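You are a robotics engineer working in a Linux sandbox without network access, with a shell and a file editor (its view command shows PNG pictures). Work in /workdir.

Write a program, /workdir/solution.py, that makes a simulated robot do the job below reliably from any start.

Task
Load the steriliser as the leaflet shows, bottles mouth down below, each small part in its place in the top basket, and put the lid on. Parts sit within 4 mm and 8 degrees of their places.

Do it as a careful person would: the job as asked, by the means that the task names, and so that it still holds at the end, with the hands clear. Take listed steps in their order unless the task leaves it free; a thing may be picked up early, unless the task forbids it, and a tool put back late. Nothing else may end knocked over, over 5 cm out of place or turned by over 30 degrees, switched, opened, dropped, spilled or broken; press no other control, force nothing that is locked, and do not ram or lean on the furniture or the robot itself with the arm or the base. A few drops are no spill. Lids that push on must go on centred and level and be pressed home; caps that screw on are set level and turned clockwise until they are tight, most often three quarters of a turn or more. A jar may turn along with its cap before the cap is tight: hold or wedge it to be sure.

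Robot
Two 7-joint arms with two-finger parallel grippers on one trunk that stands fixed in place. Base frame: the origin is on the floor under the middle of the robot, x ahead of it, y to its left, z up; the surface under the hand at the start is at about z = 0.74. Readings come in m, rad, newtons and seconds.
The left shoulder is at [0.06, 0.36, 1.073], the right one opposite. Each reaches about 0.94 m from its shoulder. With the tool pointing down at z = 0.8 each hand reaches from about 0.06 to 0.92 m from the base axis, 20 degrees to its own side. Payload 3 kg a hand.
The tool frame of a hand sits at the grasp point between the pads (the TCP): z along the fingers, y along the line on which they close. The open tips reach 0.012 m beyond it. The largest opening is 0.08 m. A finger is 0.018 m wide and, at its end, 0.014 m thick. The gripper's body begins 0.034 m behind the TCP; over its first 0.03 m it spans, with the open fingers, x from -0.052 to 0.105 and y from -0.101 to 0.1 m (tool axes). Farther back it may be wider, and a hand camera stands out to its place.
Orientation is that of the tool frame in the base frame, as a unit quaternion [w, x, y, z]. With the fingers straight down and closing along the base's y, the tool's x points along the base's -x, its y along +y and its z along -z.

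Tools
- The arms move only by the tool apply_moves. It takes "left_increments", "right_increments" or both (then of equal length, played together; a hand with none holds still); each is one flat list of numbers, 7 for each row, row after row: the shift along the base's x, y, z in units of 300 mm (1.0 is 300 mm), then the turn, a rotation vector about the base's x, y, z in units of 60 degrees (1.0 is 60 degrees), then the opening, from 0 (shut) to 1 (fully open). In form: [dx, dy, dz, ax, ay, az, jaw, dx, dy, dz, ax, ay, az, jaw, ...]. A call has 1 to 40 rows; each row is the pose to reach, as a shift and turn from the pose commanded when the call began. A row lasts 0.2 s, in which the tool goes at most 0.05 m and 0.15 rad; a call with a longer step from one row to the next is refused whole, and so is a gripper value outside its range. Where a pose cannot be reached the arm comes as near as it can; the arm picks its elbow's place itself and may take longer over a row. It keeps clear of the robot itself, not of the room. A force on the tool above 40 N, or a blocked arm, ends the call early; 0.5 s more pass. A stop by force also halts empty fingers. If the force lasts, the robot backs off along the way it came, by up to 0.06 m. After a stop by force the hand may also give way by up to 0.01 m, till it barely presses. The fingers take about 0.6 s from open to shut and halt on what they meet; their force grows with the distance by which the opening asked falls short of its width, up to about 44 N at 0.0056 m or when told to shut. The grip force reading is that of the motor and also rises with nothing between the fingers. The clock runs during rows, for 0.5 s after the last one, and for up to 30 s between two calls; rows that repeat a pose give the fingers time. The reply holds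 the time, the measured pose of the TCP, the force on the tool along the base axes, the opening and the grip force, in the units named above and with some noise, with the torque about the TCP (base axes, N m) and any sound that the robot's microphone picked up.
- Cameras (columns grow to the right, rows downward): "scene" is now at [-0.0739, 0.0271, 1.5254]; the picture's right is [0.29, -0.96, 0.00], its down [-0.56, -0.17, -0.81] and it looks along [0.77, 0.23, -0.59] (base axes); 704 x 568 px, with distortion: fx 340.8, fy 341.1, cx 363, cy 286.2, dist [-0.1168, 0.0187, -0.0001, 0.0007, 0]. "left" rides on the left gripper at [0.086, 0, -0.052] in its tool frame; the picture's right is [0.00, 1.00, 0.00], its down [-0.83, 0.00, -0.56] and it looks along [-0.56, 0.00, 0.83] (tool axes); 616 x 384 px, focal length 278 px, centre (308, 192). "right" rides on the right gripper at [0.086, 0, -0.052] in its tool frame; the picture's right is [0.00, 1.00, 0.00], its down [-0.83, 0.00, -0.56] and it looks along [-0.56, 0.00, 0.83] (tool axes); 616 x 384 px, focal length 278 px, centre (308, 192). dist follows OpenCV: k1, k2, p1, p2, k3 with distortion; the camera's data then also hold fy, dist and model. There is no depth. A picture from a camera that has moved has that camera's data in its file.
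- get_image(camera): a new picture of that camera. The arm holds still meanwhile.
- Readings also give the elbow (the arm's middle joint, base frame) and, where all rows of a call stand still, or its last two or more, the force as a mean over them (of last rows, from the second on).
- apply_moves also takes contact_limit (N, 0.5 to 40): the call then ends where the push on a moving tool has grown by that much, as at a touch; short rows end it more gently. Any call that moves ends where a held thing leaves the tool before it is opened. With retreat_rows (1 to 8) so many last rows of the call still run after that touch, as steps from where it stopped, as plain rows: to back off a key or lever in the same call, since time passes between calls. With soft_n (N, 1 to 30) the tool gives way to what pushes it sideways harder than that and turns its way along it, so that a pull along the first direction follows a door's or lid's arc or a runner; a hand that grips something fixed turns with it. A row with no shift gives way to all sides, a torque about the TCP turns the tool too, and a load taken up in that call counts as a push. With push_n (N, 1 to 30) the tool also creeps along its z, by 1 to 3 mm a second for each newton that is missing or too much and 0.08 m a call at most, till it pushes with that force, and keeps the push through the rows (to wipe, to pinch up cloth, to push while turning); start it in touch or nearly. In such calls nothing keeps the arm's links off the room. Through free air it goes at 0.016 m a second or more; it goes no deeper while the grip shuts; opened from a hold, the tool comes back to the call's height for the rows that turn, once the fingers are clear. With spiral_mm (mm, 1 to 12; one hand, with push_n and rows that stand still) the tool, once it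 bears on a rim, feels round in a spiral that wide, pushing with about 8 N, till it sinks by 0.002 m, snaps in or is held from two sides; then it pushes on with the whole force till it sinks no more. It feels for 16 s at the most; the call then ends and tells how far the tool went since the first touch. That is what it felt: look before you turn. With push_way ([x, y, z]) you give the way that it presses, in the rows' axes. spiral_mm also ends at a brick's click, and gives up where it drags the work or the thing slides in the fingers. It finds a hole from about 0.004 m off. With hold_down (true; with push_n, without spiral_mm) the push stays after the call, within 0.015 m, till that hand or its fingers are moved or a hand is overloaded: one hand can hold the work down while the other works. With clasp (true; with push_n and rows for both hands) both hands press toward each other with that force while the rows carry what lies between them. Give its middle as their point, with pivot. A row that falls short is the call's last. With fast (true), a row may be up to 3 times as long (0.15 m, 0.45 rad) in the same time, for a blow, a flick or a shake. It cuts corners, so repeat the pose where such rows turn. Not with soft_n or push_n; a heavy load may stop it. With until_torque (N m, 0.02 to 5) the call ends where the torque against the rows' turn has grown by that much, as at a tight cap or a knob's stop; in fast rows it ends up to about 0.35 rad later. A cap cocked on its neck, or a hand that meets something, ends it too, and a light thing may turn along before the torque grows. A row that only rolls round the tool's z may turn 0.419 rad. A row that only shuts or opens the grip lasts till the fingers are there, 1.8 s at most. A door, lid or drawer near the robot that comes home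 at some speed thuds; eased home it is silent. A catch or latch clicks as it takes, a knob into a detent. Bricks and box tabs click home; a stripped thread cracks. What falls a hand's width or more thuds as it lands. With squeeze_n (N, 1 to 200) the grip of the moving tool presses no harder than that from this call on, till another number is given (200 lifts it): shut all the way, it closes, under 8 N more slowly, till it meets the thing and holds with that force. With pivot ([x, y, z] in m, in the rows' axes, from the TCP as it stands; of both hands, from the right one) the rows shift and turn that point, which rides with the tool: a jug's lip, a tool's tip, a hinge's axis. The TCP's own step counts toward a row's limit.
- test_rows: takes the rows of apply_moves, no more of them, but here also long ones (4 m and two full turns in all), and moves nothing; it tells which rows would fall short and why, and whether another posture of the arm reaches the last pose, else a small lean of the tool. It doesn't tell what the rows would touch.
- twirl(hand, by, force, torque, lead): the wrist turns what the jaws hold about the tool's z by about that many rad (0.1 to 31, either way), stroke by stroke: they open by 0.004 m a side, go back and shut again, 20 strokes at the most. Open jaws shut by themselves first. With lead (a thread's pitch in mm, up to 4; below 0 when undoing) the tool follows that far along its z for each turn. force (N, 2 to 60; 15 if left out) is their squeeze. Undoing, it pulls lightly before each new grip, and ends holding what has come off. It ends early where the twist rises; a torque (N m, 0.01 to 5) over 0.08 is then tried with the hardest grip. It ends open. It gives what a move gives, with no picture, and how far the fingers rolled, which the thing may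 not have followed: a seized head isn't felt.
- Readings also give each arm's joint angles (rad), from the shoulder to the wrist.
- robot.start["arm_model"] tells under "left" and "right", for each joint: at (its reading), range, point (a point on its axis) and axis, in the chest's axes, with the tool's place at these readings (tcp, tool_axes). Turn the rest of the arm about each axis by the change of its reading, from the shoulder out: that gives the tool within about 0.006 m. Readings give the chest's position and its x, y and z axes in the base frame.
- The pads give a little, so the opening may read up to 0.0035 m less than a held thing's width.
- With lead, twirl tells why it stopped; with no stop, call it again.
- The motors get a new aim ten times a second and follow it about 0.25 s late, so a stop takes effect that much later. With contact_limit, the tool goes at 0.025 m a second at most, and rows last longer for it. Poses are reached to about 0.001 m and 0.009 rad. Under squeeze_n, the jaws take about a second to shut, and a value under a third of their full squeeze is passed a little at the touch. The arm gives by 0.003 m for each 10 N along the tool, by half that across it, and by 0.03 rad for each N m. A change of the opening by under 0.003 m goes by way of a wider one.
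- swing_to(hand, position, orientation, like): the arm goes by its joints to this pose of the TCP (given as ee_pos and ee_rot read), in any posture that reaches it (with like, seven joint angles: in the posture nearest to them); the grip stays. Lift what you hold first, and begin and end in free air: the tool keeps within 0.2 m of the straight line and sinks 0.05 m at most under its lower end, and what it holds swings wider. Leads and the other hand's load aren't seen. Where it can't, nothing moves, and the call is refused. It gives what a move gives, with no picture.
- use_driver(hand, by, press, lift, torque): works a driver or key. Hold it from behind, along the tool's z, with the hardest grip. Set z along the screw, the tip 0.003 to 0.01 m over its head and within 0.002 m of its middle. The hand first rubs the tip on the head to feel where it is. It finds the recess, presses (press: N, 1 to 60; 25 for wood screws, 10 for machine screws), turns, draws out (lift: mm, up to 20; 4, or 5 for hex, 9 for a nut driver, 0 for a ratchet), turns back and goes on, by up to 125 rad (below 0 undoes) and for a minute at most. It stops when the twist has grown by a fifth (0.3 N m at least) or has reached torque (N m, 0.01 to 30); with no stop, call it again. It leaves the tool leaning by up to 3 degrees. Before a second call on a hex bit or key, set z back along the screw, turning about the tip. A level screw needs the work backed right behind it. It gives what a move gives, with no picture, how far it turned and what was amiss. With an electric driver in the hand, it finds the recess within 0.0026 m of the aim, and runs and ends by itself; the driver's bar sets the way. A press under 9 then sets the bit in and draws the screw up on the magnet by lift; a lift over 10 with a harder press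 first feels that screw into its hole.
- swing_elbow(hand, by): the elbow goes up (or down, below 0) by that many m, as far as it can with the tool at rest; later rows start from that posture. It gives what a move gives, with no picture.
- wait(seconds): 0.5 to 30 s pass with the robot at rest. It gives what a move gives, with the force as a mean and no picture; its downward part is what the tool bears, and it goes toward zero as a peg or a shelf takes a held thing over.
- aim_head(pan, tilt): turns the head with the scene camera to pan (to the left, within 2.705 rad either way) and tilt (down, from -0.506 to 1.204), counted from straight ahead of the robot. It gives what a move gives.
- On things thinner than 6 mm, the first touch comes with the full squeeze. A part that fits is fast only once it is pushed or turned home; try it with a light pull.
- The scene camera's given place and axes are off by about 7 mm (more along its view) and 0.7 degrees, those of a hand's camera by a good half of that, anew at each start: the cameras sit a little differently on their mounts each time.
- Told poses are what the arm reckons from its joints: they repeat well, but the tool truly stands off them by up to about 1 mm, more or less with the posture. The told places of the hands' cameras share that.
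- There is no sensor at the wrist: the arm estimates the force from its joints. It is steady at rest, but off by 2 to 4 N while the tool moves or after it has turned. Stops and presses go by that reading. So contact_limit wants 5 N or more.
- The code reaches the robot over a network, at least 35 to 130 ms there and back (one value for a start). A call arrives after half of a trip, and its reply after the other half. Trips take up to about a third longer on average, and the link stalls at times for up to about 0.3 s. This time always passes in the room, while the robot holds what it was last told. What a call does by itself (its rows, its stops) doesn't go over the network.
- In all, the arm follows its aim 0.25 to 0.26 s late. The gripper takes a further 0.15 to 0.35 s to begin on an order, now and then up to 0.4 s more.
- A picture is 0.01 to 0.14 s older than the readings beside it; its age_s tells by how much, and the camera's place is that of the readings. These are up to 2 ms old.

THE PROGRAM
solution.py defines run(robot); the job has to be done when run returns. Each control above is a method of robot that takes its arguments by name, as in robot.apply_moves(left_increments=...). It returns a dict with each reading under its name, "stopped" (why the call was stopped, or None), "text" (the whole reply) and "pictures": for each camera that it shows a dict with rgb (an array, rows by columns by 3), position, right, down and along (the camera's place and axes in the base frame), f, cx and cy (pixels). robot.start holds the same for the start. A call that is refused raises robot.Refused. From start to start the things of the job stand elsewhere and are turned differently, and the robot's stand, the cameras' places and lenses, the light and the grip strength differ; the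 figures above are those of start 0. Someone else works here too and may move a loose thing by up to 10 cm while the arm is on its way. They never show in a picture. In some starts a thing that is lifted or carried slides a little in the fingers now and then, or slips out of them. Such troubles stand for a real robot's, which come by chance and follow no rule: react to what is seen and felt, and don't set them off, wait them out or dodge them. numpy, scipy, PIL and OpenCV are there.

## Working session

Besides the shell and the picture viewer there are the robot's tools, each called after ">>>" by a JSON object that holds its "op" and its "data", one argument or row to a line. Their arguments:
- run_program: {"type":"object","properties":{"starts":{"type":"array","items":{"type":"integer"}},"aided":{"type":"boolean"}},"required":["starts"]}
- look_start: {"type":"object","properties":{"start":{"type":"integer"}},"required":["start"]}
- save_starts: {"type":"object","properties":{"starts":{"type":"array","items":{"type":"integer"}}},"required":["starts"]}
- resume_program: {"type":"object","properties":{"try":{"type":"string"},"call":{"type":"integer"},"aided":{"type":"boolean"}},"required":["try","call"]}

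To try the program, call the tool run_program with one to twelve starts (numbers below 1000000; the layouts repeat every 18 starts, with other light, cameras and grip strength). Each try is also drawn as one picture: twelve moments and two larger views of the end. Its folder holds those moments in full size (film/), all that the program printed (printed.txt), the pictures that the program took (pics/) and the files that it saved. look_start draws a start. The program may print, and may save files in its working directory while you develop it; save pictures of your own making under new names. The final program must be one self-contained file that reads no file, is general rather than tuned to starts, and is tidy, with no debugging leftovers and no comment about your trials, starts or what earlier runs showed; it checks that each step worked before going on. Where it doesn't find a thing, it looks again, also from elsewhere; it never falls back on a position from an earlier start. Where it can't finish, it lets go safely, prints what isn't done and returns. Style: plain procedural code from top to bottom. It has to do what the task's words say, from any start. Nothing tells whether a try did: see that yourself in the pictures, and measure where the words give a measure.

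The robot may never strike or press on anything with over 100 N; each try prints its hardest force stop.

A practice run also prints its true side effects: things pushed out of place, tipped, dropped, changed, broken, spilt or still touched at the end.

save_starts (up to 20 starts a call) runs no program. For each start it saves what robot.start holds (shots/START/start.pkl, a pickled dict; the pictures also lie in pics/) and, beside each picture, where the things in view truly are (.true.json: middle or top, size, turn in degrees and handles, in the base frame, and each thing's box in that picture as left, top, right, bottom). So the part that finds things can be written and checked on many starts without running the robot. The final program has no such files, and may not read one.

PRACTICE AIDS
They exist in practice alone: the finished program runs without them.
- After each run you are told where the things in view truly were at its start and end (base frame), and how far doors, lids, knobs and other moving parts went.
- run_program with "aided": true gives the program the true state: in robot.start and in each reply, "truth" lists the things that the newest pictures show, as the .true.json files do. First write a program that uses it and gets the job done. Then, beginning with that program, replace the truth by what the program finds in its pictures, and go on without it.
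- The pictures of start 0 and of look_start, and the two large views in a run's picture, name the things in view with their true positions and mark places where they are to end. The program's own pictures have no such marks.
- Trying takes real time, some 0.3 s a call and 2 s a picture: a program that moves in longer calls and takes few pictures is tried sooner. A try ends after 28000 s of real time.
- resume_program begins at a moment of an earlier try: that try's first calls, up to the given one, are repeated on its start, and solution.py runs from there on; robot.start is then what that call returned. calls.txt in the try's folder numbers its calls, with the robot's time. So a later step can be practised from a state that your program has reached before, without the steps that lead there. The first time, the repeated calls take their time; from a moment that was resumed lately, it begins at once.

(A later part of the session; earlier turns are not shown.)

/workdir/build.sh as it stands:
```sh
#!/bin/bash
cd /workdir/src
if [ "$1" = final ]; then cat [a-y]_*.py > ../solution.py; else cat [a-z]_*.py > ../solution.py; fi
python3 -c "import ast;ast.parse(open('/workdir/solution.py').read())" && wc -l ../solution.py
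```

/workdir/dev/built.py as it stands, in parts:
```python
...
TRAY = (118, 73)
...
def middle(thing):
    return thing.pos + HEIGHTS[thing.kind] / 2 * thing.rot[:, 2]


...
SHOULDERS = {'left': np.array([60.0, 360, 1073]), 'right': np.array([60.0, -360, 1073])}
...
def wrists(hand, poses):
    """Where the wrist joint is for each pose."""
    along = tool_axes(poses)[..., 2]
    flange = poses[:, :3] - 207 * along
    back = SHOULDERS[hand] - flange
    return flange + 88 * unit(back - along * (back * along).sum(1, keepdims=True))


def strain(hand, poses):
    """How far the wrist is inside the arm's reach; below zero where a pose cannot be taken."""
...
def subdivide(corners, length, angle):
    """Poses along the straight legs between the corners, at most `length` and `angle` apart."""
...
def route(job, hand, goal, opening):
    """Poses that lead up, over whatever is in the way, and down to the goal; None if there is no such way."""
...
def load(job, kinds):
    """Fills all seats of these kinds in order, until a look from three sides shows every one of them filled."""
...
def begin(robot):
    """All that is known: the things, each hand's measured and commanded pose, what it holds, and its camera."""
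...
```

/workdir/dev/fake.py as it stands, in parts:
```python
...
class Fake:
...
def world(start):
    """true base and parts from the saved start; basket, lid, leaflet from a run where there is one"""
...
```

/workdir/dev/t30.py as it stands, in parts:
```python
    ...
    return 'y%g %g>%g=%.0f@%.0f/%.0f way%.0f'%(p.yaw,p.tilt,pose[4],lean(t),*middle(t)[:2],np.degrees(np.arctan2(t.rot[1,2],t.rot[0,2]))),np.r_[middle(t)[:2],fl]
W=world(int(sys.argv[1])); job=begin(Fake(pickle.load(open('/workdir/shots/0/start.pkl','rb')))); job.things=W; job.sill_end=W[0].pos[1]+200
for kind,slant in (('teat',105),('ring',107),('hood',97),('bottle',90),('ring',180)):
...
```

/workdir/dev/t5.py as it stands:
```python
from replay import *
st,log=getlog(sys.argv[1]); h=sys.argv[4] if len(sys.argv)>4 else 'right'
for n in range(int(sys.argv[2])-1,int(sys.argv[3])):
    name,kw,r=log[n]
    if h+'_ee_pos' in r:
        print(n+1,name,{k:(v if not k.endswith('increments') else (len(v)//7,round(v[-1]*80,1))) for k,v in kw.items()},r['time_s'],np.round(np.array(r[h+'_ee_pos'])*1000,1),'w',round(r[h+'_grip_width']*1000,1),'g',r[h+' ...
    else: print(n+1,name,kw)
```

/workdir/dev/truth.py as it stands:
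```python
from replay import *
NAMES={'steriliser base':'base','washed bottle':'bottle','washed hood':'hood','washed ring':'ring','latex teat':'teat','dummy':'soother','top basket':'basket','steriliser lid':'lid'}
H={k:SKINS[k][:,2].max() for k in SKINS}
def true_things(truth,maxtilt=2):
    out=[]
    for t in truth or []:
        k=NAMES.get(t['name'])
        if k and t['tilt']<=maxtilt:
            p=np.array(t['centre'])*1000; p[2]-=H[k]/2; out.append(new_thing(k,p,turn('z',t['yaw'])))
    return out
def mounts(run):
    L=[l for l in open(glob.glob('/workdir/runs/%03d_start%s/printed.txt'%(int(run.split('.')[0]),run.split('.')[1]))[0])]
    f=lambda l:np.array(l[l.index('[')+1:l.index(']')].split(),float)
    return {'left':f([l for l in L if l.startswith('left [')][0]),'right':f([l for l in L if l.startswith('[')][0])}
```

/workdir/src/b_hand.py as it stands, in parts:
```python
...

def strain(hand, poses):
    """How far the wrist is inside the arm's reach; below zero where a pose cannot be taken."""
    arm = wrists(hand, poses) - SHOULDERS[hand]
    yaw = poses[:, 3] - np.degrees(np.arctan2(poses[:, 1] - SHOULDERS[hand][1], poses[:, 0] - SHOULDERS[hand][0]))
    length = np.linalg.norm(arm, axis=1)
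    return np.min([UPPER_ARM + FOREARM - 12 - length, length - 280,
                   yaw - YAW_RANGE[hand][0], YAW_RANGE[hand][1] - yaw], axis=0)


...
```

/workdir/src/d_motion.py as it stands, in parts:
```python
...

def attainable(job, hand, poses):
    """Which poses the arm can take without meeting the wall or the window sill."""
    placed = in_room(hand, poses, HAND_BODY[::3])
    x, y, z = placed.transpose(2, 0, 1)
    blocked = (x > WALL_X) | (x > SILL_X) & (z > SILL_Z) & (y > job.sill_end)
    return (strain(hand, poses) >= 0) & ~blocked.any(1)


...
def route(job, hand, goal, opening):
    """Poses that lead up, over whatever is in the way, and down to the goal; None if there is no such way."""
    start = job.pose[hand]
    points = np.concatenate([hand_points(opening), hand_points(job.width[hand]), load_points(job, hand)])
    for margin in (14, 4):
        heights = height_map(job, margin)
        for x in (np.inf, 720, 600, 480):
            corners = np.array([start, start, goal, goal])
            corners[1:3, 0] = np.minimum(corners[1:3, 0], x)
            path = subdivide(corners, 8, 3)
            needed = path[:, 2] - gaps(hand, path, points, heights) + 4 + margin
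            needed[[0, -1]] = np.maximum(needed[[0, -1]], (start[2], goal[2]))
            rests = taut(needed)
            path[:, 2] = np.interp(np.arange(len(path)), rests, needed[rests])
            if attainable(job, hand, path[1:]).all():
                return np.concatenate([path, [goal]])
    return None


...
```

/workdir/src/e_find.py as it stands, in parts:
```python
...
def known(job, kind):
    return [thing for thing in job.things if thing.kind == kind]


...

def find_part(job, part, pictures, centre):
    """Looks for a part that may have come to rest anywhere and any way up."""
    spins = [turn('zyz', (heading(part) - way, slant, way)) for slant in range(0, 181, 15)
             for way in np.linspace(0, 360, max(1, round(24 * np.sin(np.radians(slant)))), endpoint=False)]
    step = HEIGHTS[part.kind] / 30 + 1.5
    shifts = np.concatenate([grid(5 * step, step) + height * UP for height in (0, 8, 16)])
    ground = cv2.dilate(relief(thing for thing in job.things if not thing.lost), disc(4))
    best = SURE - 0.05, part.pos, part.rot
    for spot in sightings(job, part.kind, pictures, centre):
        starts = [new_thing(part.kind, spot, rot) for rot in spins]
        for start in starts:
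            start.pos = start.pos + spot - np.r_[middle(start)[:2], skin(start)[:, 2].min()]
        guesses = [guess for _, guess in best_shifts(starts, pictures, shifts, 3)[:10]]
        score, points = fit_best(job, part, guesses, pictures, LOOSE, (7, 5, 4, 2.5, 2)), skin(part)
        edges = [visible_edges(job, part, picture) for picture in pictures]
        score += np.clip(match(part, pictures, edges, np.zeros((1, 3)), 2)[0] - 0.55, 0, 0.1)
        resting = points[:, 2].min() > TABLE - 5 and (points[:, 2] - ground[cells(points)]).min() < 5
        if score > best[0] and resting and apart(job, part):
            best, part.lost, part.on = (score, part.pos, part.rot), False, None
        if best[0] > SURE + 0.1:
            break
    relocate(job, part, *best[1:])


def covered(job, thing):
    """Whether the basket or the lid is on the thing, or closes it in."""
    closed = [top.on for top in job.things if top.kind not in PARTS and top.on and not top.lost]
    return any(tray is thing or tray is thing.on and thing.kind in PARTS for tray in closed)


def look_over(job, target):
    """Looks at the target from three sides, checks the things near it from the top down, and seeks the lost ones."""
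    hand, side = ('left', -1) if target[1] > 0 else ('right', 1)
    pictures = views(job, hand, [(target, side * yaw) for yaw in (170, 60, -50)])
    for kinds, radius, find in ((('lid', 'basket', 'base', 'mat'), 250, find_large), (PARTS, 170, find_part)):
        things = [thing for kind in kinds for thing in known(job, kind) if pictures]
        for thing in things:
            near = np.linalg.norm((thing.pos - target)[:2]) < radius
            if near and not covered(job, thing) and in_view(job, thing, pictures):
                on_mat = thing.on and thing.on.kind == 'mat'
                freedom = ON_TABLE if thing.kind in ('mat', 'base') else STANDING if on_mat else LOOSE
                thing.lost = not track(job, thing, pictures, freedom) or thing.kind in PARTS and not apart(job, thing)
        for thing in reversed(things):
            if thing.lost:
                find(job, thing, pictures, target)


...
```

```bash
cd /workdir/dev && cat > t38.py <<'E'
from fake import *
np.set_printoptions(suppress=True,linewidth=200,precision=0)
W=world(4); job=begin(Fake(pickle.load(open('/workdir/shots/0/start.pkl','rb')))); job.things=W; job.sill_end=W[0].pos[1]+200
for a,b in (((375,-250,981,-50,6),(700,-428,791,-50,-5)),((400,-198,985,-50,6),(477,-288,800,90,-20))):
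    a,b=np.array(a,float),np.array(b,float); job.pose['right']=a; print(route(job,'right',b,50) is None)
    path=subdivide(np.array([a,b]),20,8); path[:,2]=np.linspace(a[2],b[2],len(path)); print(strain('right',path)); print(np.linalg.norm(wrists('right',path)-SHOULDERS['right'],axis=1))
E
python3 t38.py
```

```text
True
[-0.  7. 15. 24. 34. 40. 42. 43. 45. 46. 47. 48. 49. 50. 51. 52. 53. 53. 54. 55. 55. 56.]
[280. 287. 295. 304. 314. 325. 336. 347. 359. 372. 385. 398. 412. 426. 441. 456. 471. 486. 501. 517. 533. 549.]
False
[25. 33. 35. 31. 27. 22. 17. 12.  7.  4.  2.  2.  3.  7. 13. 21. 32. 44. 58.]
[318. 317. 315. 311. 307. 302. 297. 292. 287. 284. 282. 282. 283. 287. 293. 301. 312. 324. 338.]
```

```bash
cd /workdir && python3 - <<'E'
p='src/b_hand.py'; s=open(p).read()
s=s.replace("def strain(hand, poses):","def strain(hand, poses, closest=280):").replace("length - 280,","length - closest,")
open(p,'w').write(s)
p='src/d_motion.py'; s=open(p).read()
s=s.replace("def attainable(job, hand, poses):","def attainable(job, hand, poses, closest=280):").replace("(strain(hand, poses) >= 0) & ~blocked","(strain(hand, poses, closest) >= 0) & ~blocked").replace("attainable(job, hand, path[1:]).all()","attainable(job, hand, path[1:], closest=240).all()")
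open(p,'w').write(s)
p='src/e_find.py'; s=open(p).read()
s=s.replace('''def find_part(job, part''','''def tray_under(job, part):
    """The base or the basket, if the part is in one of them."""
    for tray in known(job, 'basket') + known(job, 'base'):
        u, v, height = (middle(part) - tray.pos) @ tray.rot
        if not tray.lost and abs(u) < TRAY[0] + 20 and abs(v) < TRAY[1] + 20 and height > 0:
            return tray
    return None


def find_part(job, part''')
s=s.replace("best, part.lost, part.on = (score, part.pos, part.rot), False, None","best, part.lost, part.on = (score, part.pos, part.rot), False, tray_under(job, part)")
open(p,'w').write(s)
E
sed -n '/^def put/,/^def set_down/p' src/g_job.py | grep -n "on = "; cd dev; python3 t38.py | grep -v '\['
```

```text
21:    thing.on = seat[0]
False
False
```

```bash
cd /workdir && python3 - <<'E'
p='src/e_find.py'; s=open(p).read()
s=s.replace(s[s.index('def tray_under('):s.index('def find_part(')],'')
s=s.replace("False, tray_under(job, part)","False, None")
s=s.replace(s[s.index('def covered('):s.index('def look_over(')],'''def covered(job, thing):
    """Whether the basket or the lid is over the thing."""
    offsets = [(thing.pos - top.pos) @ top.rot for top in known(job, 'basket') + known(job, 'lid') if not top.lost]
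    return any(abs(u) < TRAY[0] + 20 and abs(v) < TRAY[1] + 20 and height < -10 for u, v, height in offsets)


''')
open(p,'w').write(s)
E
sed -i "s/^DROPS = .*/DROPS = (2, ('bottle', 'basket', 'lid'))/" src/z_dev.py; ./build.sh
```

```text
1533 ../solution.py
```

>>> {"op": "run_program", "data": {
  "starts": [120,121,122,123,124,125],
  "aided": true
}}

```text
start 120: the program ran to its end; ended at 699 s after 291 calls; force stops 0; side effects: none; picture: runs/019_start120/film.png
truly, at the start (base frame, m): steriliser base middle [0.635, 0.092, 0.818], turned -84.0 degrees; washed bottle middle [0.828, -0.212, 0.794], turned -90.0 degrees; washed hood middle [0.764, -0.212, 0.765], turned -90.0 degrees; washed ring middle [0.7, -0.212, 0.754], turned -90.0 degrees; latex teat middle [0.636, -0.212, 0.763], turned -90.0 degrees; washed bottle middle [0.828, -0.284, 0.794], turned -90.0 degrees; washed hood middle [0.764, -0.284, 0.765], turned -90.0 degrees; washed ring middle [0.7, -0.284, 0.754], turned -90.0 degrees; latex teat middle [0.636, -0.284, 0.763], turned -90.0 degrees; washed bottle middle [0.828, -0.356, 0.794], turned -90.0 degrees; washed hood middle [0.764, -0.356, 0.765], turned -90.0 degrees; washed ring middle [0.7, -0.356, 0.754], turned -90.0 degrees; latex teat middle [0.636, -0.356, 0.763], turned -90.0 degrees; washed bottle middle [0.828, -0.428, 0.794], turned -90.0 degrees; washed hood middle [0.764, -0.428, 0.765], turned -90.0 degrees; washed ring middle [0.7, -0.428, 0.754], turned -90.0 degrees
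truly, at the end (base frame, m): steriliser base middle [0.635, 0.092, 0.818], turned -84.0 degrees; washed bottle middle [0.603, 0.017, 0.836], turned -94.0 degrees; washed hood middle [0.679, 0.2, 0.915], turned -13.0 degrees; washed ring middle [0.64, 0.041, 0.904], turned -84.0 degrees; latex teat middle [0.573, 0.137, 0.913], turned -84.0 degrees; washed bottle middle [0.682, 0.025, 0.836], turned -93.0 degrees; washed hood middle [0.589, -0.018, 0.915], turned -94.0 degrees; washed ring middle [0.63, 0.143, 0.904], turned -73.0 degrees; latex teat middle [0.697, 0.045, 0.913], turned -94.0 degrees; washed hood middle [0.701, -0.007, 0.915], turned -104.0 degrees; washed ring middle [0.691, 0.097, 0.904], turned -84.0 degrees; latex teat middle [0.585, 0.034, 0.913], turned -94.0 degrees; washed hood middle [0.567, 0.188, 0.915], turned -94.0 degrees; washed ring middle [0.579, 0.085, 0.904], turned -64.0 degrees; latex teat middle [0.685, 0.149, 0.913], turned -114.0 degrees; dummy middle [0.646, -0.012, 0.916], turned -84.0 degrees

start 121: the program ran to its end; ended at 656 s after 246 calls; force stops 1, the hardest at 40 N; side effects: none; picture: runs/019_start121/film.png
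truly, at the start (base frame, m): steriliser base middle [0.651, 0.099, 0.818], turned -112.0 degrees; washed bottle middle [0.863, -0.16, 0.794], turned -89.0 degrees; washed hood middle [0.799, -0.16, 0.765], turned -89.0 degrees; washed ring middle [0.735, -0.161, 0.754], turned -89.0 degrees; latex teat middle [0.671, -0.162, 0.763], turned -89.0 degrees; washed bottle middle [0.864, -0.232, 0.794], turned -89.0 degrees; washed hood middle [0.8, -0.232, 0.765], turned -89.0 degrees; washed ring middle [0.736, -0.233, 0.754], turned -89.0 degrees; latex teat middle [0.672, -0.234, 0.763], turned -89.0 degrees; washed bottle middle [0.865, -0.304, 0.794], turned -89.0 degrees; washed hood middle [0.801, -0.304, 0.765], turned -89.0 degrees; washed ring middle [0.737, -0.305, 0.754], turned -89.0 degrees; latex teat middle [0.673, -0.306, 0.763], turned -89.0 degrees; washed bottle middle [0.866, -0.376, 0.794], turned -89.0 degrees; washed hood middle [0.802, -0.376, 0.765], turned -89.0 degrees; washed ring middle [0.738, -0.377, 0.754], turned -89.0 degrees
truly, at the end (base frame, m): steriliser base middle [0.654, 0.1, 0.818], turned -111.0 degrees; washed bottle middle [0.866, -0.178, 0.797], turned -70.0 degrees; washed hood middle [0.799, -0.164, 0.765], turned -90.0 degrees; washed ring middle [0.735, -0.165, 0.754], turned -90.0 degrees; latex teat middle [0.671, -0.165, 0.763], turned -90.0 degrees; washed bottle middle [0.862, -0.109, 0.772], turned -82.0 degrees; washed hood middle [0.8, -0.236, 0.765], turned -90.0 degrees; washed ring middle [0.736, -0.237, 0.754], turned -90.0 degrees; latex teat middle [0.672, -0.237, 0.763], turned -90.0 degrees; washed bottle middle [0.643, 0.182, 0.836], turned -136.0 degrees; washed hood middle [0.8, -0.308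, 0.765], turned -90.0 degrees; washed ring middle [0.736, -0.309, 0.754], turned -90.0 degrees; latex teat middle [0.672, -0.309, 0.763], turned -90.0 degrees; washed bottle middle [0.717, 0.153, 0.836], turned -101.0 degrees; washed hood middle [0.801, -0.38, 0.765], turned -90.0 degrees; washed ring middle [0.737, -0.381, 0.754], turned -90.0 degrees

start 122: the program ran to its end; ended at 1003 s after 199 calls; force stops 0; side effects: none; picture: runs/019_start122/film.png
truly, at the start (base frame, m): steriliser base middle [0.636, 0.028, 0.818], turned -73.0 degrees; washed bottle middle [0.828, -0.212, 0.794], turned -90.0 degrees; washed hood middle [0.764, -0.212, 0.765], turned -90.0 degrees; washed ring middle [0.7, -0.212, 0.754], turned -90.0 degrees; latex teat middle [0.636, -0.212, 0.763], turned -90.0 degrees; washed bottle middle [0.828, -0.284, 0.794], turned -90.0 degrees; washed hood middle [0.764, -0.284, 0.765], turned -90.0 degrees; washed ring middle [0.7, -0.284, 0.754], turned -90.0 degrees; latex teat middle [0.636, -0.284, 0.763], turned -90.0 degrees; washed bottle middle [0.828, -0.356, 0.794], turned -90.0 degrees; washed hood middle [0.764, -0.356, 0.765], turned -90.0 degrees; washed ring middle [0.7, -0.356, 0.754], turned -90.0 degrees; latex teat middle [0.636, -0.356, 0.763], turned -90.0 degrees; washed bottle middle [0.828, -0.428, 0.794], turned -90.0 degrees; washed hood middle [0.764, -0.428, 0.765], turned -90.0 degrees; washed ring middle [0.7, -0.428, 0.754], turned -90.0 degrees
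truly, at the end (base frame, m): steriliser base middle [0.635, 0.019, 0.818], turned -73.0 degrees; washed bottle middle [0.617, -0.061, 0.836], turned -84.0 degrees; washed hood middle [0.764, -0.212, 0.765], turned -90.0 degrees; washed ring middle [0.7, -0.212, 0.754], turned -90.0 degrees; latex teat middle [0.636, -0.212, 0.763], turned -90.0 degrees; washed bottle middle [0.576, 0.077, 0.836], turned -94.0 degrees; washed hood middle [0.764, -0.284, 0.765], turned -90.0 degrees; washed ring middle [0.7, -0.284, 0.754], turned -90.0 degrees; latex teat middle [0.636, -0.284, 0.763], turned -90.0 degrees; washed hood middle [0.764, -0.356, 0.765], turned -90.0 degrees; washed ring middle [0.7, -0.356, 0.754], turned -90.0 degrees; latex teat middle [0.636, -0.356, 0.763], turned -90.0 degrees; washed bottle middle [0.693, -0.039, 0.836], turned -94.0 degrees; washed hood middle [0.764, -0.428, 0.765], turned -90.0 degrees; washed ring middle [0.7, -0.428, 0.754], turned -90.0 degrees; latex teat middle [0.636, -0.428, 0.763], turned -90.0 degrees

start 123: the program ran to its end; ended at 726 s after 304 calls; force stops 0; side effects: none; picture: runs/019_start123/film.png
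truly, at the start (base frame, m): steriliser base middle [0.618, -0.076, 0.818], turned -80.0 degrees; washed bottle middle [0.828, -0.312, 0.794], turned -90.0 degrees; washed hood middle [0.764, -0.312, 0.765], turned -90.0 degrees; washed ring middle [0.7, -0.312, 0.754], turned -90.0 degrees; latex teat middle [0.636, -0.312, 0.763], turned -90.0 degrees; washed bottle middle [0.828, -0.384, 0.794], turned -90.0 degrees; washed hood middle [0.764, -0.384, 0.765], turned -90.0 degrees; washed ring middle [0.7, -0.384, 0.754], turned -90.0 degrees; latex teat middle [0.636, -0.384, 0.763], turned -90.0 degrees; washed bottle middle [0.828, -0.456, 0.794], turned -90.0 degrees; washed hood middle [0.764, -0.456, 0.765], turned -90.0 degrees; washed ring middle [0.7, -0.456, 0.754], turned -90.0 degrees; latex teat middle [0.636, -0.456, 0.763], turned -90.0 degrees; washed bottle middle [0.828, -0.528, 0.794], turned -90.0 degrees; washed hood middle [0.764, -0.528, 0.765], turned -90.0 degrees; washed ring middle [0.7, -0.528, 0.754], turned -90.0 degrees
truly, at the end (base frame, m): steriliser base middle [0.618, -0.076, 0.818], turned -80.0 degrees; washed hood middle [0.656, 0.036, 0.915], turned -90.0 degrees; washed ring middle [0.564, -0.084, 0.904], turned -111.0 degrees; latex teat middle [0.572, -0.136, 0.913], turned -111.0 degrees; washed hood middle [0.546, 0.017, 0.915], turned -90.0 degrees; washed ring middle [0.61, -0.024, 0.904], turned -70.0 degrees; latex teat middle [0.555, -0.034, 0.913], turned -89.0 degrees; washed bottle middle [0.567, -0.011, 0.836], turned -91.0 degrees; washed hood middle [0.581, -0.188, 0.915], turned -90.0 degrees; washed ring middle [0.673, -0.067, 0.904], turned -91.0 degrees; latex teat middle [0.683, -0.118, 0.913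], turned -90.0 degrees; washed bottle middle [0.591, -0.155, 0.836], turned -91.0 degrees; washed hood middle [0.691, -0.17, 0.915], turned -90.0 degrees; washed ring middle [0.627, -0.126, 0.904], turned -80.0 degrees; latex teat middle [0.665, -0.015, 0.913], turned -91.0 degrees; dummy middle [0.601, 0.027, 0.916], turned -81.0 degrees

start 124: the program ran to its end; ended at 596 s after 136 calls; force stops 0; side effects: none; picture: runs/019_start124/film.png
truly, at the start (base frame, m): steriliser base middle [0.614, 0.018, 0.818], turned -85.0 degrees; washed bottle middle [0.828, -0.212, 0.794], turned -90.0 degrees; washed hood middle [0.764, -0.212, 0.765], turned -90.0 degrees; washed ring middle [0.7, -0.212, 0.754], turned -90.0 degrees; latex teat middle [0.636, -0.212, 0.763], turned -90.0 degrees; washed bottle middle [0.828, -0.284, 0.794], turned -90.0 degrees; washed hood middle [0.764, -0.284, 0.765], turned -90.0 degrees; washed ring middle [0.7, -0.284, 0.754], turned -90.0 degrees; latex teat middle [0.636, -0.284, 0.763], turned -90.0 degrees; washed bottle middle [0.828, -0.356, 0.794], turned -90.0 degrees; washed hood middle [0.764, -0.356, 0.765], turned -90.0 degrees; washed ring middle [0.7, -0.356, 0.754], turned -90.0 degrees; latex teat middle [0.636, -0.356, 0.763], turned -90.0 degrees; washed bottle middle [0.828, -0.428, 0.794], turned -90.0 degrees; washed hood middle [0.764, -0.428, 0.765], turned -90.0 degrees; washed ring middle [0.7, -0.428, 0.754], turned -90.0 degrees
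truly, at the end (base frame, m): steriliser base middle [0.614, 0.018, 0.818], turned -85.0 degrees; washed bottle middle [0.66, -0.051, 0.836], turned -86.0 degrees; washed hood middle [0.764, -0.212, 0.765], turned -90.0 degrees; washed ring middle [0.7, -0.212, 0.754], turned -90.0 degrees; latex teat middle [0.636, -0.212, 0.763], turned -90.0 degrees; washed bottle middle [0.569, 0.086, 0.836], turned -75.0 degrees; washed hood middle [0.764, -0.284, 0.765], turned -90.0 degrees; washed ring middle [0.7, -0.284, 0.754], turned -90.0 degrees; latex teat middle [0.636, -0.284, 0.763], turned -90.0 degrees; washed bottle middle [0.657, 0.038, 0.836], turned -85.0 degrees; washed hood middle [0.764, -0.356, 0.765], turned -90.0 degrees; washed ring middle [0.7, -0.356, 0.754], turned -90.0 degrees; latex teat middle [0.636, -0.356, 0.763], turned -90.0 degrees; washed bottle middle [0.648, 0.093, 0.836], turned -86.0 degrees; washed hood middle [0.764, -0.428, 0.765], turned -90.0 degrees; washed ring middle [0.7, -0.428, 0.754], turned -90.0 degrees

start 125: the program ran to its end; ended at 682 s after 232 calls; force stops 0; side effects: none; picture: runs/019_start125/film.png
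truly, at the start (base frame, m): steriliser base middle [0.684, 0.027, 0.818], turned -82.0 degrees; washed bottle middle [0.863, -0.254, 0.794], turned -89.0 degrees; washed hood middle [0.799, -0.256, 0.765], turned -89.0 degrees; washed ring middle [0.735, -0.257, 0.754], turned -89.0 degrees; latex teat middle [0.671, -0.259, 0.763], turned -89.0 degrees; washed bottle middle [0.864, -0.326, 0.794], turned -89.0 degrees; washed hood middle [0.8, -0.328, 0.765], turned -89.0 degrees; washed ring middle [0.736, -0.329, 0.754], turned -89.0 degrees; latex teat middle [0.673, -0.331, 0.763], turned -89.0 degrees; washed bottle middle [0.866, -0.398, 0.794], turned -89.0 degrees; washed hood middle [0.802, -0.4, 0.765], turned -89.0 degrees; washed ring middle [0.738, -0.401, 0.754], turned -89.0 degrees; latex teat middle [0.674, -0.403, 0.763], turned -89.0 degrees; washed bottle middle [0.868, -0.47, 0.794], turned -89.0 degrees; washed hood middle [0.804, -0.472, 0.765], turned -89.0 degrees; washed ring middle [0.74, -0.473, 0.754], turned -89.0 degrees
truly, at the end (base frame, m): steriliser base middle [0.684, 0.027, 0.818], turned -82.0 degrees; washed bottle middle [0.865, -0.256, 0.794], turned -92.0 degrees; washed hood middle [0.799, -0.256, 0.765], turned -89.0 degrees; washed ring middle [0.735, -0.257, 0.754], turned -89.0 degrees; latex teat middle [0.671, -0.259, 0.763], turned -89.0 degrees; washed bottle middle [0.864, -0.326, 0.794], turned -89.0 degrees; washed hood middle [0.8, -0.328, 0.765], turned -89.0 degrees; washed ring middle [0.736, -0.329, 0.754], turned -89.0 degrees; latex teat middle [0.673, -0.331, 0.763], turned -89.0 degrees; washed bottle middle [0.821, -0.174, 0.766], turned -136.0 degrees; washed hood middle [0.802, -0.4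, 0.765], turned -89.0 degrees; washed ring middle [0.738, -0.401, 0.754], turned -89.0 degrees; latex teat middle [0.674, -0.403, 0.763], turned -89.0 degrees; washed bottle middle [0.868, -0.47, 0.794], turned -89.0 degrees; washed hood middle [0.804, -0.472, 0.765], turned -89.0 degrees; washed ring middle [0.74, -0.473, 0.754], turned -89.0 degrees
```

```bash
cd /workdir/dev && for s in 120 121 122 123 124 125; do python3 odd.py 19 $s | grep -v "track1 bottle 0.[45]" | cut -c1-150 | awk '!/FIND.*lost/ || c++<2' | head -32; done
```

```text
== 019_start120
basket left [608. 411. 740.] lean 0 [0. 0.] cost 0 tip 34+0 yaw 50 tilt 0 w 21 cpu 0.4
DROP basket [631. 137. 914.]
   let go [-4.3 44.3 24.1] drop 0 yaw 50 tilt -0
Looking again: a basket slipped out of the fingers
   track3 basket 0.16 UNSEEN [0. 0. 0.] [0. 0. 0.]
   track3 base 0.52 [-0.1  0.   0. ] [0. 0. 0.]
FIND basket found 0.82 [630.1 135.9 893.7] lean 2 head -84 cpu 26
LOOK [('ba', '42.5', '4.1', '1.6')]
lid left [904. 490. 740.] lean 0 [0. 0.] cost 60 tip 42+0 yaw -160 tilt 35 w 34 cpu 0.3
DROP lid [712. 438. 899.]
  #263 636.2 heard: thud
   let go [ 77.3 346.1 -14.9] drop 0 yaw -147 tilt 35
Looking again: a lid slipped out of the fingers
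   track3 lid 0.15 UNSEEN [0. 0. 0.] [0. 0. 0.]
FIND lid found 0.91 [711.6 439.1 740. ] lean 0 head -95 cpu 2
calls 291 time [698.6] cpu 87
  TRUE bo 0.5/0/0 1.4/0/0 0.8/0/0 0.5/0/0 | ba ? | ri 0.8/1/0 0.8/1/0 1.2/1/0 0.9/1/0 | te 1.2/1/0 ? 0.5/1/0 1.4/1/0 | so ? ? | ho 2.1/0/0 1.5/0/0 1.4
== 019_start121
bottle right [ 865. -304.  744.] lean 0 [-72. -40.] cost 25 tip 75+0 yaw 40 tilt -15 w 48 cpu 0.4
bottle right [ 864. -232.  744.] lean 0 [72. 40.] cost 30 tip 75+0 yaw 40 tilt -15 w 48 cpu 0.3
DROP bottle [711. -45. 914.]
  #59 156.2 heard: thud
   let go [ 50.7 -62.8 128.6] drop 0 yaw -23 tilt -15
Looking again: a bottle slipped out of the fingers
   track3 bottle 0.16 UNSEEN [0. 0. 0.] [0. 0. 0.]
FIND bottle found 0.77 [ 900.4 -136.2  786.1] lean 104 head -116 cpu 5
bottle right [ 900. -136.  786.] lean 104 [72. 40.] cost 241 tip 76+-4 yaw -40 tilt -25 w 50 cpu 0.3
Looking again: the hand did not get to a bottle
   track2 bottle 0.42 UNSEEN [0. 0. 0.] [0. 0. 0.]
FIND bottle found 0.88 [1153.8  -64.1  768.1] lean 94 head -87 cpu 14
bottle right [ 901. -136.  786.] lean 104 [72. 40.] cost 277 tip 50+-1 yaw -20 tilt -35 w 53 cpu 0.6
Looking again: the hand did not get to a bottle
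   track2 bottle 0.71 [ 1.4 -0.7 -4.6] [ 2.   1.7 -3.2]
bottle right [ 902. -137.  781.] lean 101 [72. 40.] cost 325 tip 76+-4 yaw 160 tilt 30 w 55 cpu 0.6
  #84 237.8 the right forearm leant on something, up to 43 N | hardest press of base, trunk or arm so far: 42 N | stopped in row 4 (right hand): the a
  #85 238.8 the right forearm leant on something, up to 6 N | hardest press of base, trunk or arm so far: 42 N
  #86 239.9 the right forearm leant on something, up to 6 N | hardest press of base, trunk or arm so far: 42 N
Looking again: the fingers missed a bottle
  #87 244.0 hardest press of base, trunk or arm so far: 42 N
  #89 251.1 hardest press of base, trunk or arm so far: 42 N
  #91 254.7 hardest press of base, trunk or arm so far: 42 N
bottle right [ 902. -137.  781.] lean 101 [72. 40.] cost 319 tip 50+7 yaw 150 tilt 25 w 50 cpu 0.6
  #93 263.5 hardest press of base, trunk or arm so far: 42 N
  #95 266.9 the right forearm leant on something, up to 45 N | hardest press of base, trunk or arm so far: 44 N | stopped in row 4 (right hand): the a
  #96 267.8 hardest press of base, trunk or arm so far: 44 N
  #97 269.0 hardest press of base, trunk or arm so far: 44 N
Looking again: the fingers missed a bottle
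  #98 273.4 hardest press of base, trunk or arm so far: 44 N
  #100 280.4 hardest press of base, trunk or arm so far: 44 N
== 019_start122
basket left [601. 427. 740.] lean 0 [0. 0.] cost 3 tip 34+0 yaw 20 tilt 0 w 21 cpu 0.4
DROP basket [624. 165. 914.]
   in hand basket 0.22 UNSEEN [0. 0. 0.] [0. 0. 0.]
Looking again: a basket cannot be seated as it is held
  #85 223.5 stopped in row 6 (left hand): the held thing left the tool; the commanded pose is now the measured one
   let go [-33.  -61.8  27.6] drop 0 yaw 40 tilt 0
Looking again: a basket slipped out of the fingers
   track3 basket 0.04 UNSEEN [0. 0. 0.] [0. 0. 0.]
   track3 base 0.30 UNSEEN [0. 0. 0.] [0. 0. 0.]
FIND base lost 0.21 [636.6  27.1 740. ] lean 0 head -73 cpu 15
FIND basket lost 0.05 [605.1 -33.7 917.1] lean 2 head -80 cpu 23
   track3 bottle 0.06 UNSEEN [0. 0. 0.] [0. 0. 0.]
   track3 bottle 0.08 UNSEEN [0. 0. 0.] [0. 0. 0.]
   track3 bottle 0.03 UNSEEN [0. 0. 0.] [0. 0. 0.]
   track3 bottle 0.02 UNSEEN [0. 0. 0.] [0. 0. 0.]
   track3 basket 0.06 UNSEEN [0. 0. 0.] [0. 0. 0.]
   track3 base 0.23 UNSEEN [0. 0. 0.] [0. 0. 0.]
   track3 bottle 0.03 UNSEEN [0. 0. 0.] [0. 0. 0.]
   track3 bottle 0.04 UNSEEN [0. 0. 0.] [0. 0. 0.]
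   track3 teat 0.45 UNSEEN [0. 0. 0.] [0. 0. 0.]
   track3 soother 0.48 [-1.4  0.3  1.6] [ 0.1 -0.  -0. ]
   track3 basket 0.10 UNSEEN [0. 0. 0.] [0. 0. 0.]
   track3 base 0.52 [-1.8 -8.9  0. ] [ 0.   0.  -0.9]
FIND basket found 0.87 [619.8 -10.4 895.1] lean 0 head -81 cpu 31
LOOK [('ba', '32.5', '5.6', '0.3')]
FIND bottle found 0.50 [690.3 149.2 840.1] lean 164 head 23 cpu 25
LOOK [('ba', '32.7', '6.6', '0.1')]
   track3 bottle 0.22 UNSEEN [0. 0. 0.] [0. 0. 0.]
LOOK [('ba', '32.8', '6.6', '0.4')]
   track2 bottle 0.34 UNSEEN [0. 0. 0.] [0. 0. 0.]
LOOK [('ba', '32.8', '6.6', '0.4')]
== 019_start123
basket left [599. 313. 740.] lean 0 [0. 0.] cost 0 tip 34+0 yaw 0 tilt 0 w 21 cpu 0.4
  #78 210.8 stopped in row 8 (left hand): the held thing left the tool; the commanded pose is now the measured one
DROP basket [602. 225. 897.]
   let go [-15.6 303.5   6.6] drop 0 yaw 2 tilt 0
Looking again: a basket slipped out of the fingers
   track3 basket 0.03 UNSEEN [0. 0. 0.] [0. 0. 0.]
FIND basket found 0.81 [599.2 312.8 740. ] lean 0 head -82 cpu 8
basket left [599. 313. 740.] lean 0 [0. 0.] cost 1 tip 34+0 yaw 30 tilt 0 w 21 cpu 0.4
  #95 257.1 stopped in row 10 (left hand): the held thing left the tool; the commanded pose is now the measured one
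   let go [-13.9 291.3  20.8] drop 0 yaw 32 tilt 0
Looking again: a basket slipped out of the fingers
   track3 basket -0.00 UNSEEN [0. 0. 0.] [0. 0. 0.]
FIND basket found 0.79 [597.7 284.8 740. ] lean 0 head -83 cpu 8
soother right [ 572. -384.  744.] lean 0 [104.   0.] cost 1 tip 31.5+0 yaw 60 tilt 0 w 17 cpu 0.4
   in hand soother 0.67 [0.3 0.  5.4] [-0.3  0.4 -0. ]
LOOK [('so', '0.3', '0.0', '5.6')]
lid left [908. 349. 740.] lean 0 [0. 0.] cost 56 tip 42+0 yaw -160 tilt 35 w 34 cpu 0.2
DROP lid [876. 350. 775.]
   let go [ 258.   427.4 -140.5] drop 0 yaw -142 tilt 35
Looking again: a lid slipped out of the fingers
   track2 lid 0.39 UNSEEN [0. 0. 0.] [0. 0. 0.]
FIND lid found 0.78 [876.9 350.6 740. ] lean 0 head -98 cpu 2
LOOK [('so', '0.3', '0.0', '5.6')]
LOOK [('so', '0.3', '0.0', '5.7')]
calls 304 time [725.7] cpu 78
  TRUE bo 1.4/0/0 1.4/0/0 1.2/0/0 1.0/0/0 | ba ? | ri 1.3/1/0 1.2/1/0 2.1/1/0 0.7/1/0 | te 1.3/1/0 ? 0.9/1/0 1.0/1/0 | so ? ? | ho 1.2/0/0 0.9/0/0 0.2
== 019_start124
bottle right [ 828. -354.  744.] lean 0 [-72.  40.] cost 2 tip 75+0 yaw -40 tilt 0 w 48 cpu 0.5
DROP bottle [656.  40. 910.]
  #31 98.0 heard: thud
   let go [  8.8 -55.  124.4] drop 0 yaw -35 tilt 0
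Looking again: a bottle slipped out of the fingers
   track3 bottle 0.00 UNSEEN [0. 0. 0.] [0. 0. 0.]
FIND bottle lost 0.19 [656.4  39.4 909.9] lean 0 head -86 cpu 25
   track3 bottle 0.16 UNSEEN [0. 0. 0.] [0. 0. 0.]
FIND bottle lost 0.15 [656.4  39.4 909.9] lean 0 head -86 cpu 26
   track3 bottle 0.04 UNSEEN [0. 0. 0.] [0. 0. 0.]
FIND bottle found 0.82 [ 914.5 -174.5  767.5] lean 56 head -77 cpu 13
bottle right [ 915. -174.  767.] lean 56 [-72.  40.] cost 66 tip 76+-3 yaw 20 tilt -10 w 50 cpu 0.3
   track1 bottle 0.91 [-5.   7.3  0. ] [2.9 1.5 4.8]
Looking again: a bottle is no longer where it was
   track2 bottle 0.17 UNSEEN [0. 0. 0.] [0. 0. 0.]
   track2 bottle 0.14 UNSEEN [0. 0. 0.] [0. 0. 0.]
FIND bottle found 0.65 [ 856.4 -198.2  806.9] lean 122 head -72 cpu 26
bottle right [ 856. -198.  807.] lean 122 [ 72. -40.] cost 754 tip 20+-2 yaw 50 tilt -25 w 67 cpu 0.3
   track1 bottle 0.21 UNSEEN [0. 0. 0.] [0. 0. 0.]
Looking again: a bottle is no longer where it was
   track2 bottle 0.08 UNSEEN [0. 0. 0.] [0. 0. 0.]
   track2 bottle 0.14 UNSEEN [0. 0. 0.] [0. 0. 0.]
   track3 bottle 0.01 UNSEEN [0. 0. 0.] [0. 0. 0.]
FIND bottle found 0.79 [709.8 -73.  838.8] lean 165 head 10 cpu 4
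Stopped, as no hand can get hold of a bottle. Not in place: bottle, basket, ring, ring, ring, ring, teat, teat, teat, teat, soother, soother, hood, ho
calls 136 time [595.5] cpu 262
  TRUE bo 1.1/0/0 0.5/0/0 ? 0.8/0/0 | ba ? | ri ? ? ? ? | te ? ? ? ? | so ? ? | ho ? ? ? ? | li ?
== 019_start125
bottle right [ 865. -398.  744.] lean 0 [-72.  40.] cost 23 tip 75+0 yaw 40 tilt -15 w 48 cpu 0.4
DROP bottle [ 716. -165.  905.]
  #31 95.9 heard: thud
   let go [   4.6 -270.7  119.9] drop 0 yaw 37 tilt -15
Looking again: a bottle slipped out of the fingers
   track3 bottle 0.17 UNSEEN [0. 0. 0.] [0. 0. 0.]
FIND bottle found 0.72 [ 780.1 -142.5  761.1] lean 85 head -125 cpu 4
bottle right [ 780. -142.  761.] lean 85 [-72.  40.] cost 358 tip 50+-4 yaw 150 tilt 20 w 51 cpu 0.3
Looking again: the fingers missed a bottle
bottle right [ 782. -143.  760.] lean 83 [-72.  40.] cost 404 tip 50+-4 yaw 150 tilt 20 w 51 cpu 0.3
  #55 169.5 the right forearm leant on something, up to 5 N
Looking again: the fingers missed a bottle
bottle right [ 782. -143.  760.] lean 83 [-72.  40.] cost 447 tip 50+0 yaw 150 tilt 20 w 51 cpu 0.4
Looking again: the fingers missed a bottle
bottle right [ 782. -143.  760.] lean 83 [-72.  40.] cost 504 tip 50+-4 yaw 150 tilt 20 w 51 cpu 0.3
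  #75 227.7 the right forearm leant on something, up to 43 N | hardest press of base, trunk or arm so far: 42 N | stopped in row 5 (right hand): the a
  #76 228.7 the right forearm leant on something, up to 16 N | hardest press of base, trunk or arm so far: 42 N
  #77 230.1 the right forearm leant on something, up to 10 N | hardest press of base, trunk or arm so far: 42 N
Looking again: the fingers missed a bottle
  #78 236.3 hardest press of base, trunk or arm so far: 42 N
  #80 241.7 hardest press of base, trunk or arm so far: 42 N
bottle right [ 782. -143.  760.] lean 83 [-72.  40.] cost 555 tip 50+-4 yaw 150 tilt 20 w 51 cpu 0.4
  #82 250.2 hardest press of base, trunk or arm so far: 42 N
  #83 254.2 hardest press of base, trunk or arm so far: 42 N
  #85 257.3 the right forearm leant on something, up to 47 N | hardest press of base, trunk or arm so far: 42 N | stopped in row 4 (right hand): the a
  #86 258.2 the right forearm leant on something, up to 8 N | hardest press of base, trunk or arm so far: 42 N
  #87 259.4 the right forearm leant on something, up to 8 N | hardest press of base, trunk or arm so far: 42 N
Looking again: the fingers missed a bottle
  #88 265.5 hardest press of base, trunk or arm so far: 42 N
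  #90 270.9 hardest press of base, trunk or arm so far: 42 N
bottle right [ 781. -143.  760.] lean 83 [-72.  40.] cost 603 tip 50+-4 yaw 150 tilt 20 w 51 cpu 0.3
```

```bash
cd /workdir/dev && python3 t5.py 19.123 73 83 left | cut -c1-230;  python3 t5.py 19.123 91 112 left | cut -c1-230; grep -l "left the tool" ../runs/*/printed.txt
```

```text
73 apply_moves {'right_increments': (14, 80.0)} 200.1 [ 499.5  449.1 1070.2] w 80.0 g 0.1 F [0.4, 1.9, 0.0] T [-0.11, -0.09, -0.02] None
74 apply_moves {'left_increments': (13, 39.3)} 203.8 [598.7 312.7 822.1] w 39.4 g 0.0 F [0.2, 1.5, -0.1] T [-0.05, 0.0, 0.0] None
75 get_image {'camera': 'left'}
76 apply_moves {'left_increments': (4, 39.3), 'contact_limit': 8} 206.7 [598.4 312.2 784.8] w 39.4 g 0.0 F [-0.8, -0.9, -1.7] T [0.04, -0.17, -0.03] None
77 apply_moves {'left_increments': (2, 0.0), 'squeeze_n': 25} 208.6 [598.4 312.3 784.9] w 21.1 g 23.5 F [-1.4, -0.2, -0.6] T [0.18, -0.16, 0.05] None
78 apply_moves {'left_increments': (16, 0.0)} 210.8 [601.1 225.1 942.6] w 0.0 g 7.5 F [-2.4, -1.7, -0.7] T [0.16, -0.24, 0.0] stopped in row 8 (left hand): the held thing left the tool; the commanded pose is now the measured one
79 apply_moves {'left_increments': (2, 16.0)} 212.3 [602.  226.9 941.5] w 16.0 g 0.1 F [-0.8, -0.8, -0.1] T [0.05, -0.09, -0.06] None
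80 apply_moves {'left_increments': (2, 28.0)} 213.7 [602.  226.9 941.5] w 28.1 g 0.0 F [-0.5, -0.6, -0.6] T [0.04, -0.02, -0.02] None
81 apply_moves {'left_increments': (2, 0.0)} 215.5 [602.  226.9 941.5] w 0.0 g 21.4 F [-0.2, -0.2, -0.1] T [-0.01, -0.04, -0.04] None
82 apply_moves {'left_increments': (2, 0.0)} 216.5 [602.  226.9 941.5] w 0.0 g 21.7 F [-0.2, 0.1, -0.2] T [-0.04, -0.01, -0.04] None
83 apply_moves {'left_increments': (2, 80.0)} 218.3 [602.  226.9 941.5] w 79.6 g 0.1 F [0.3, 0.3, -0.9] T [-0.05, 0.03, -0.02] None
91 apply_moves {'left_increments': (13, 39.3)} 249.9 [599.6 313.9 820.8] w 39.4 g 0.0 F [-0.9, 0.4, -2.5] T [-0.17, -0.09, -0.08] None
92 get_image {'camera': 'left'}
93 apply_moves {'left_increments': (4, 39.3), 'contact_limit': 8} 252.8 [599.6 315.  783.8] w 39.4 g 0.0 F [0.3, -0.3, 1.4] T [-0.01, 0.03, 0.0] None
94 apply_moves {'left_increments': (2, 0.0), 'squeeze_n': 25} 254.4 [599.6 314.9 784. ] w 21.5 g 25.0 F [-0.4, -0.3, 0.7] T [0.12, -0.02, -0.06] None
95 apply_moves {'left_increments': (19, 0.0)} 257.1 [605.1 213.2 955.1] w 0.0 g 9.2 F [-0.5, -1.1, 0.2] T [0.06, 0.06, -0.03] stopped in row 10 (left hand): the held thing left the tool; the commanded pose is now the measured one
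96 apply_moves {'left_increments': (2, 0.0)} 258.1 [605.4 215.3 954.7] w 0.0 g 10.0 F [-0.1, -0.6, -0.3] T [0.05, 0.03, -0.09] None
97 apply_moves {'left_increments': (2, 80.0)} 259.9 [605.4 215.3 954.7] w 80.0 g 0.1 F [0.5, -0.4, -0.3] T [0.09, 0.08, -0.07] None
98 apply_moves {'left_increments': (28, 80.0)} 266.2 [ 662.8  226.5 1005.3] w 80.0 g 0.1 F [0.9, -0.2, 3.7] T [-0.02, -0.08, 0.16] None
99 apply_moves {'left_increments': (9, 80.0)} 268.6 [ 679.4  229.2 1011.9] w 80.0 g 0.0 F [0.3, -2.0, 3.1] T [0.22, -0.08, 0.15] None
100 get_image {'camera': 'left'}
101 apply_moves {'left_increments': (22, 80.0)} 273.9 [ 555.2  301.3 1045.4] w 80.0 g 0.0 F [0.6, -0.2, 1.3] T [0.03, -0.14, 0.03] None
102 get_image {'camera': 'left'}
103 apply_moves {'left_increments': (22, 80.0)} 279.2 [ 541.9  141.3 1046. ] w 80.0 g 0.0 F [0.3, 0.2, 0.0] T [-0.02, 0.09, 0.01] None
104 get_image {'camera': 'left'}
105 apply_moves {'left_increments': (12, 39.3)} 292.4 [597.3 286.3 821.6] w 39.8 g 0.0 F [-0.7, -1.3, 0.3] T [0.1, -0.03, -0.1] None
106 get_image {'camera': 'left'}
107 apply_moves {'left_increments': (4, 39.3), 'contact_limit': 8} 295.3 [597.7 286.3 784.8] w 39.8 g 0.1 F [0.6, 1.3, 1.5] T [-0.09, -0.01, 0.1] None
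108 apply_moves {'left_increments': (2, 0.0), 'squeeze_n': 25} 296.9 [597.7 286.6 785. ] w 21.5 g 24.4 F [1.5, 1.5, -0.2] T [-0.03, -0.02, 0.03] None
109 apply_moves {'left_increments': (17, 0.0)} 301.1 [619.  -75.  953.7] w 21.5 g 23.4 F [1.3, -0.2, -0.4] T [0.06, 0.24, -0.01] None
110 get_image {'camera': 'left'}
111 apply_moves {'left_increments': (4, 0.0), 'contact_limit': 12} 303.7 [619.2 -75.7 935. ] w 21.5 g 23.3 F [-1.0, 1.8, 1.4] T [-0.29, -0.37, 0.12] stopped in row 3 (left hand): the force on the tool changed by as much as was ask
112 apply_moves {'left_increments': (2, 40.5)} 305.1 [619.4 -74.8 935.1] w 40.2 g 0.0 F [-2.5, 2.0, -0.8] T [-0.17, -0.39, 0.05] None
../runs/007_start0/printed.txt
../runs/008_start3/printed.txt
../runs/008_start6/printed.txt
../runs/013_start17/printed.txt
../runs/017_start116/printed.txt
../runs/018_start112/printed.txt
../runs/019_start122/printed.txt
../runs/019_start123/printed.txt
```

```bash
cd /workdir/runs && for d in 007_start0 008_start3 008_start6 013_start17 017_start116; do echo == $d; grep -B4 -A3 "left the tool" $d/printed.txt | cut -c1-130 | grep -v "track\|LOOK" | head -16; done
```

```text
== 007_start0
   off [ 1.1 -4.3  4.2] False
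hood [ 764. -328.  744.] [-104.    56.     3.6] cost 52 tip 23 yaw 50>50 tilt -15
   width 37.8
  #181 409.2 heard: thud | stopped in row 14 (right hand): the held thing left the tool; the commanded pose is now the measured on
TROUBLE no way to the place of the hood 25.7
hood [ 764. -112.  744.] [104.   56.    3.6] cost 39 tip 23 yaw 150>150 tilt 10
== 008_start3
   off [-0.1  0.8  0.6] True
hood [ 764. -284.  744.] [104.   56.    3.6] cost 30 tip 26 yaw 50>50 tilt 0
   width 37.699999999999996
  #200 455.4 stopped in row 12 (right hand): the held thing left the tool; the commanded pose is now the measured one
TROUBLE no way to the place of the hood 19.7
hood [ 764. -356.  744.] [104.  -56.    3.6] cost 31 tip 26 yaw 50>50 tilt 0
== 008_start6
   off [ 0.  -0.4  1.6] True
hood [ 800. -234.  744.] [-104.   -56.     3.6] cost 30 tip 26 yaw 50>50 tilt 0
   width 37.8
  #190 431.5 stopped in row 4 (right hand): the held thing left the tool; the commanded pose is now the measured one
TROUBLE no way to the place of the hood 16.1
hood [ 800. -306.  744.] [104.   56.    3.6] cost 32 tip 26 yaw 30>30 tilt 0
--
   off [0.2 1.  0.7] True
hood [ 800. -162.  744.] [104.  -56.    3.6] cost 30 tip 26 yaw 30>30 tilt 0
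   width 35.0
  #211 472.5 stopped in row 9 (right hand): the held thing left the tool; the commanded pose is now the measured one
TROUBLE no way to the place of the hood 15.2
lid [902. 496. 740.] [ 0.  0. 24.] cost 43 tip 42 yaw -160>-149 tilt 35
== 013_start17
basket left [662. 353. 740.] lean 0 [0. 0.] cost 1 tip 34+0 yaw 40 tilt 0 w 21 cpu 0.4
  #80 229.0 stopped in row 9 (left hand): the held thing left the tool; the commanded pose is now the measured one
   let go [-21.1 299.   10.5] drop 0 yaw 45 tilt -0
Looking again: a basket slipped out of the fingers
FIND basket found 0.81 [661.3 354.2 740. ] lean 0 head -86 cpu 11
basket left [661. 354. 740.] lean 0 [0. 0.] cost 1 tip 34+0 yaw 40 tilt 0 w 21 cpu 0.5
  #94 273.4 stopped in row 9 (left hand): the held thing left the tool; the commanded pose is now the measured one
   let go [-20.8 297.5  13.5] drop 0 yaw 45 tilt 0
Looking again: a basket slipped out of the fingers
== 017_start116
soother right [653. 127. 896.] lean 61 [-104.    0.] cost 124 tip 31.5+5 yaw -30 tilt 0 w 35 cpu 0.4
Looking again: a soother cannot be seated as it is held
  #210 525.2 stopped in row 17 (right hand): the held thing left the tool; the commanded pose is now the measured one
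   let go at [671. -67. 990.  30. -23.]
Looking again: a soother slipped out of the fingers
```

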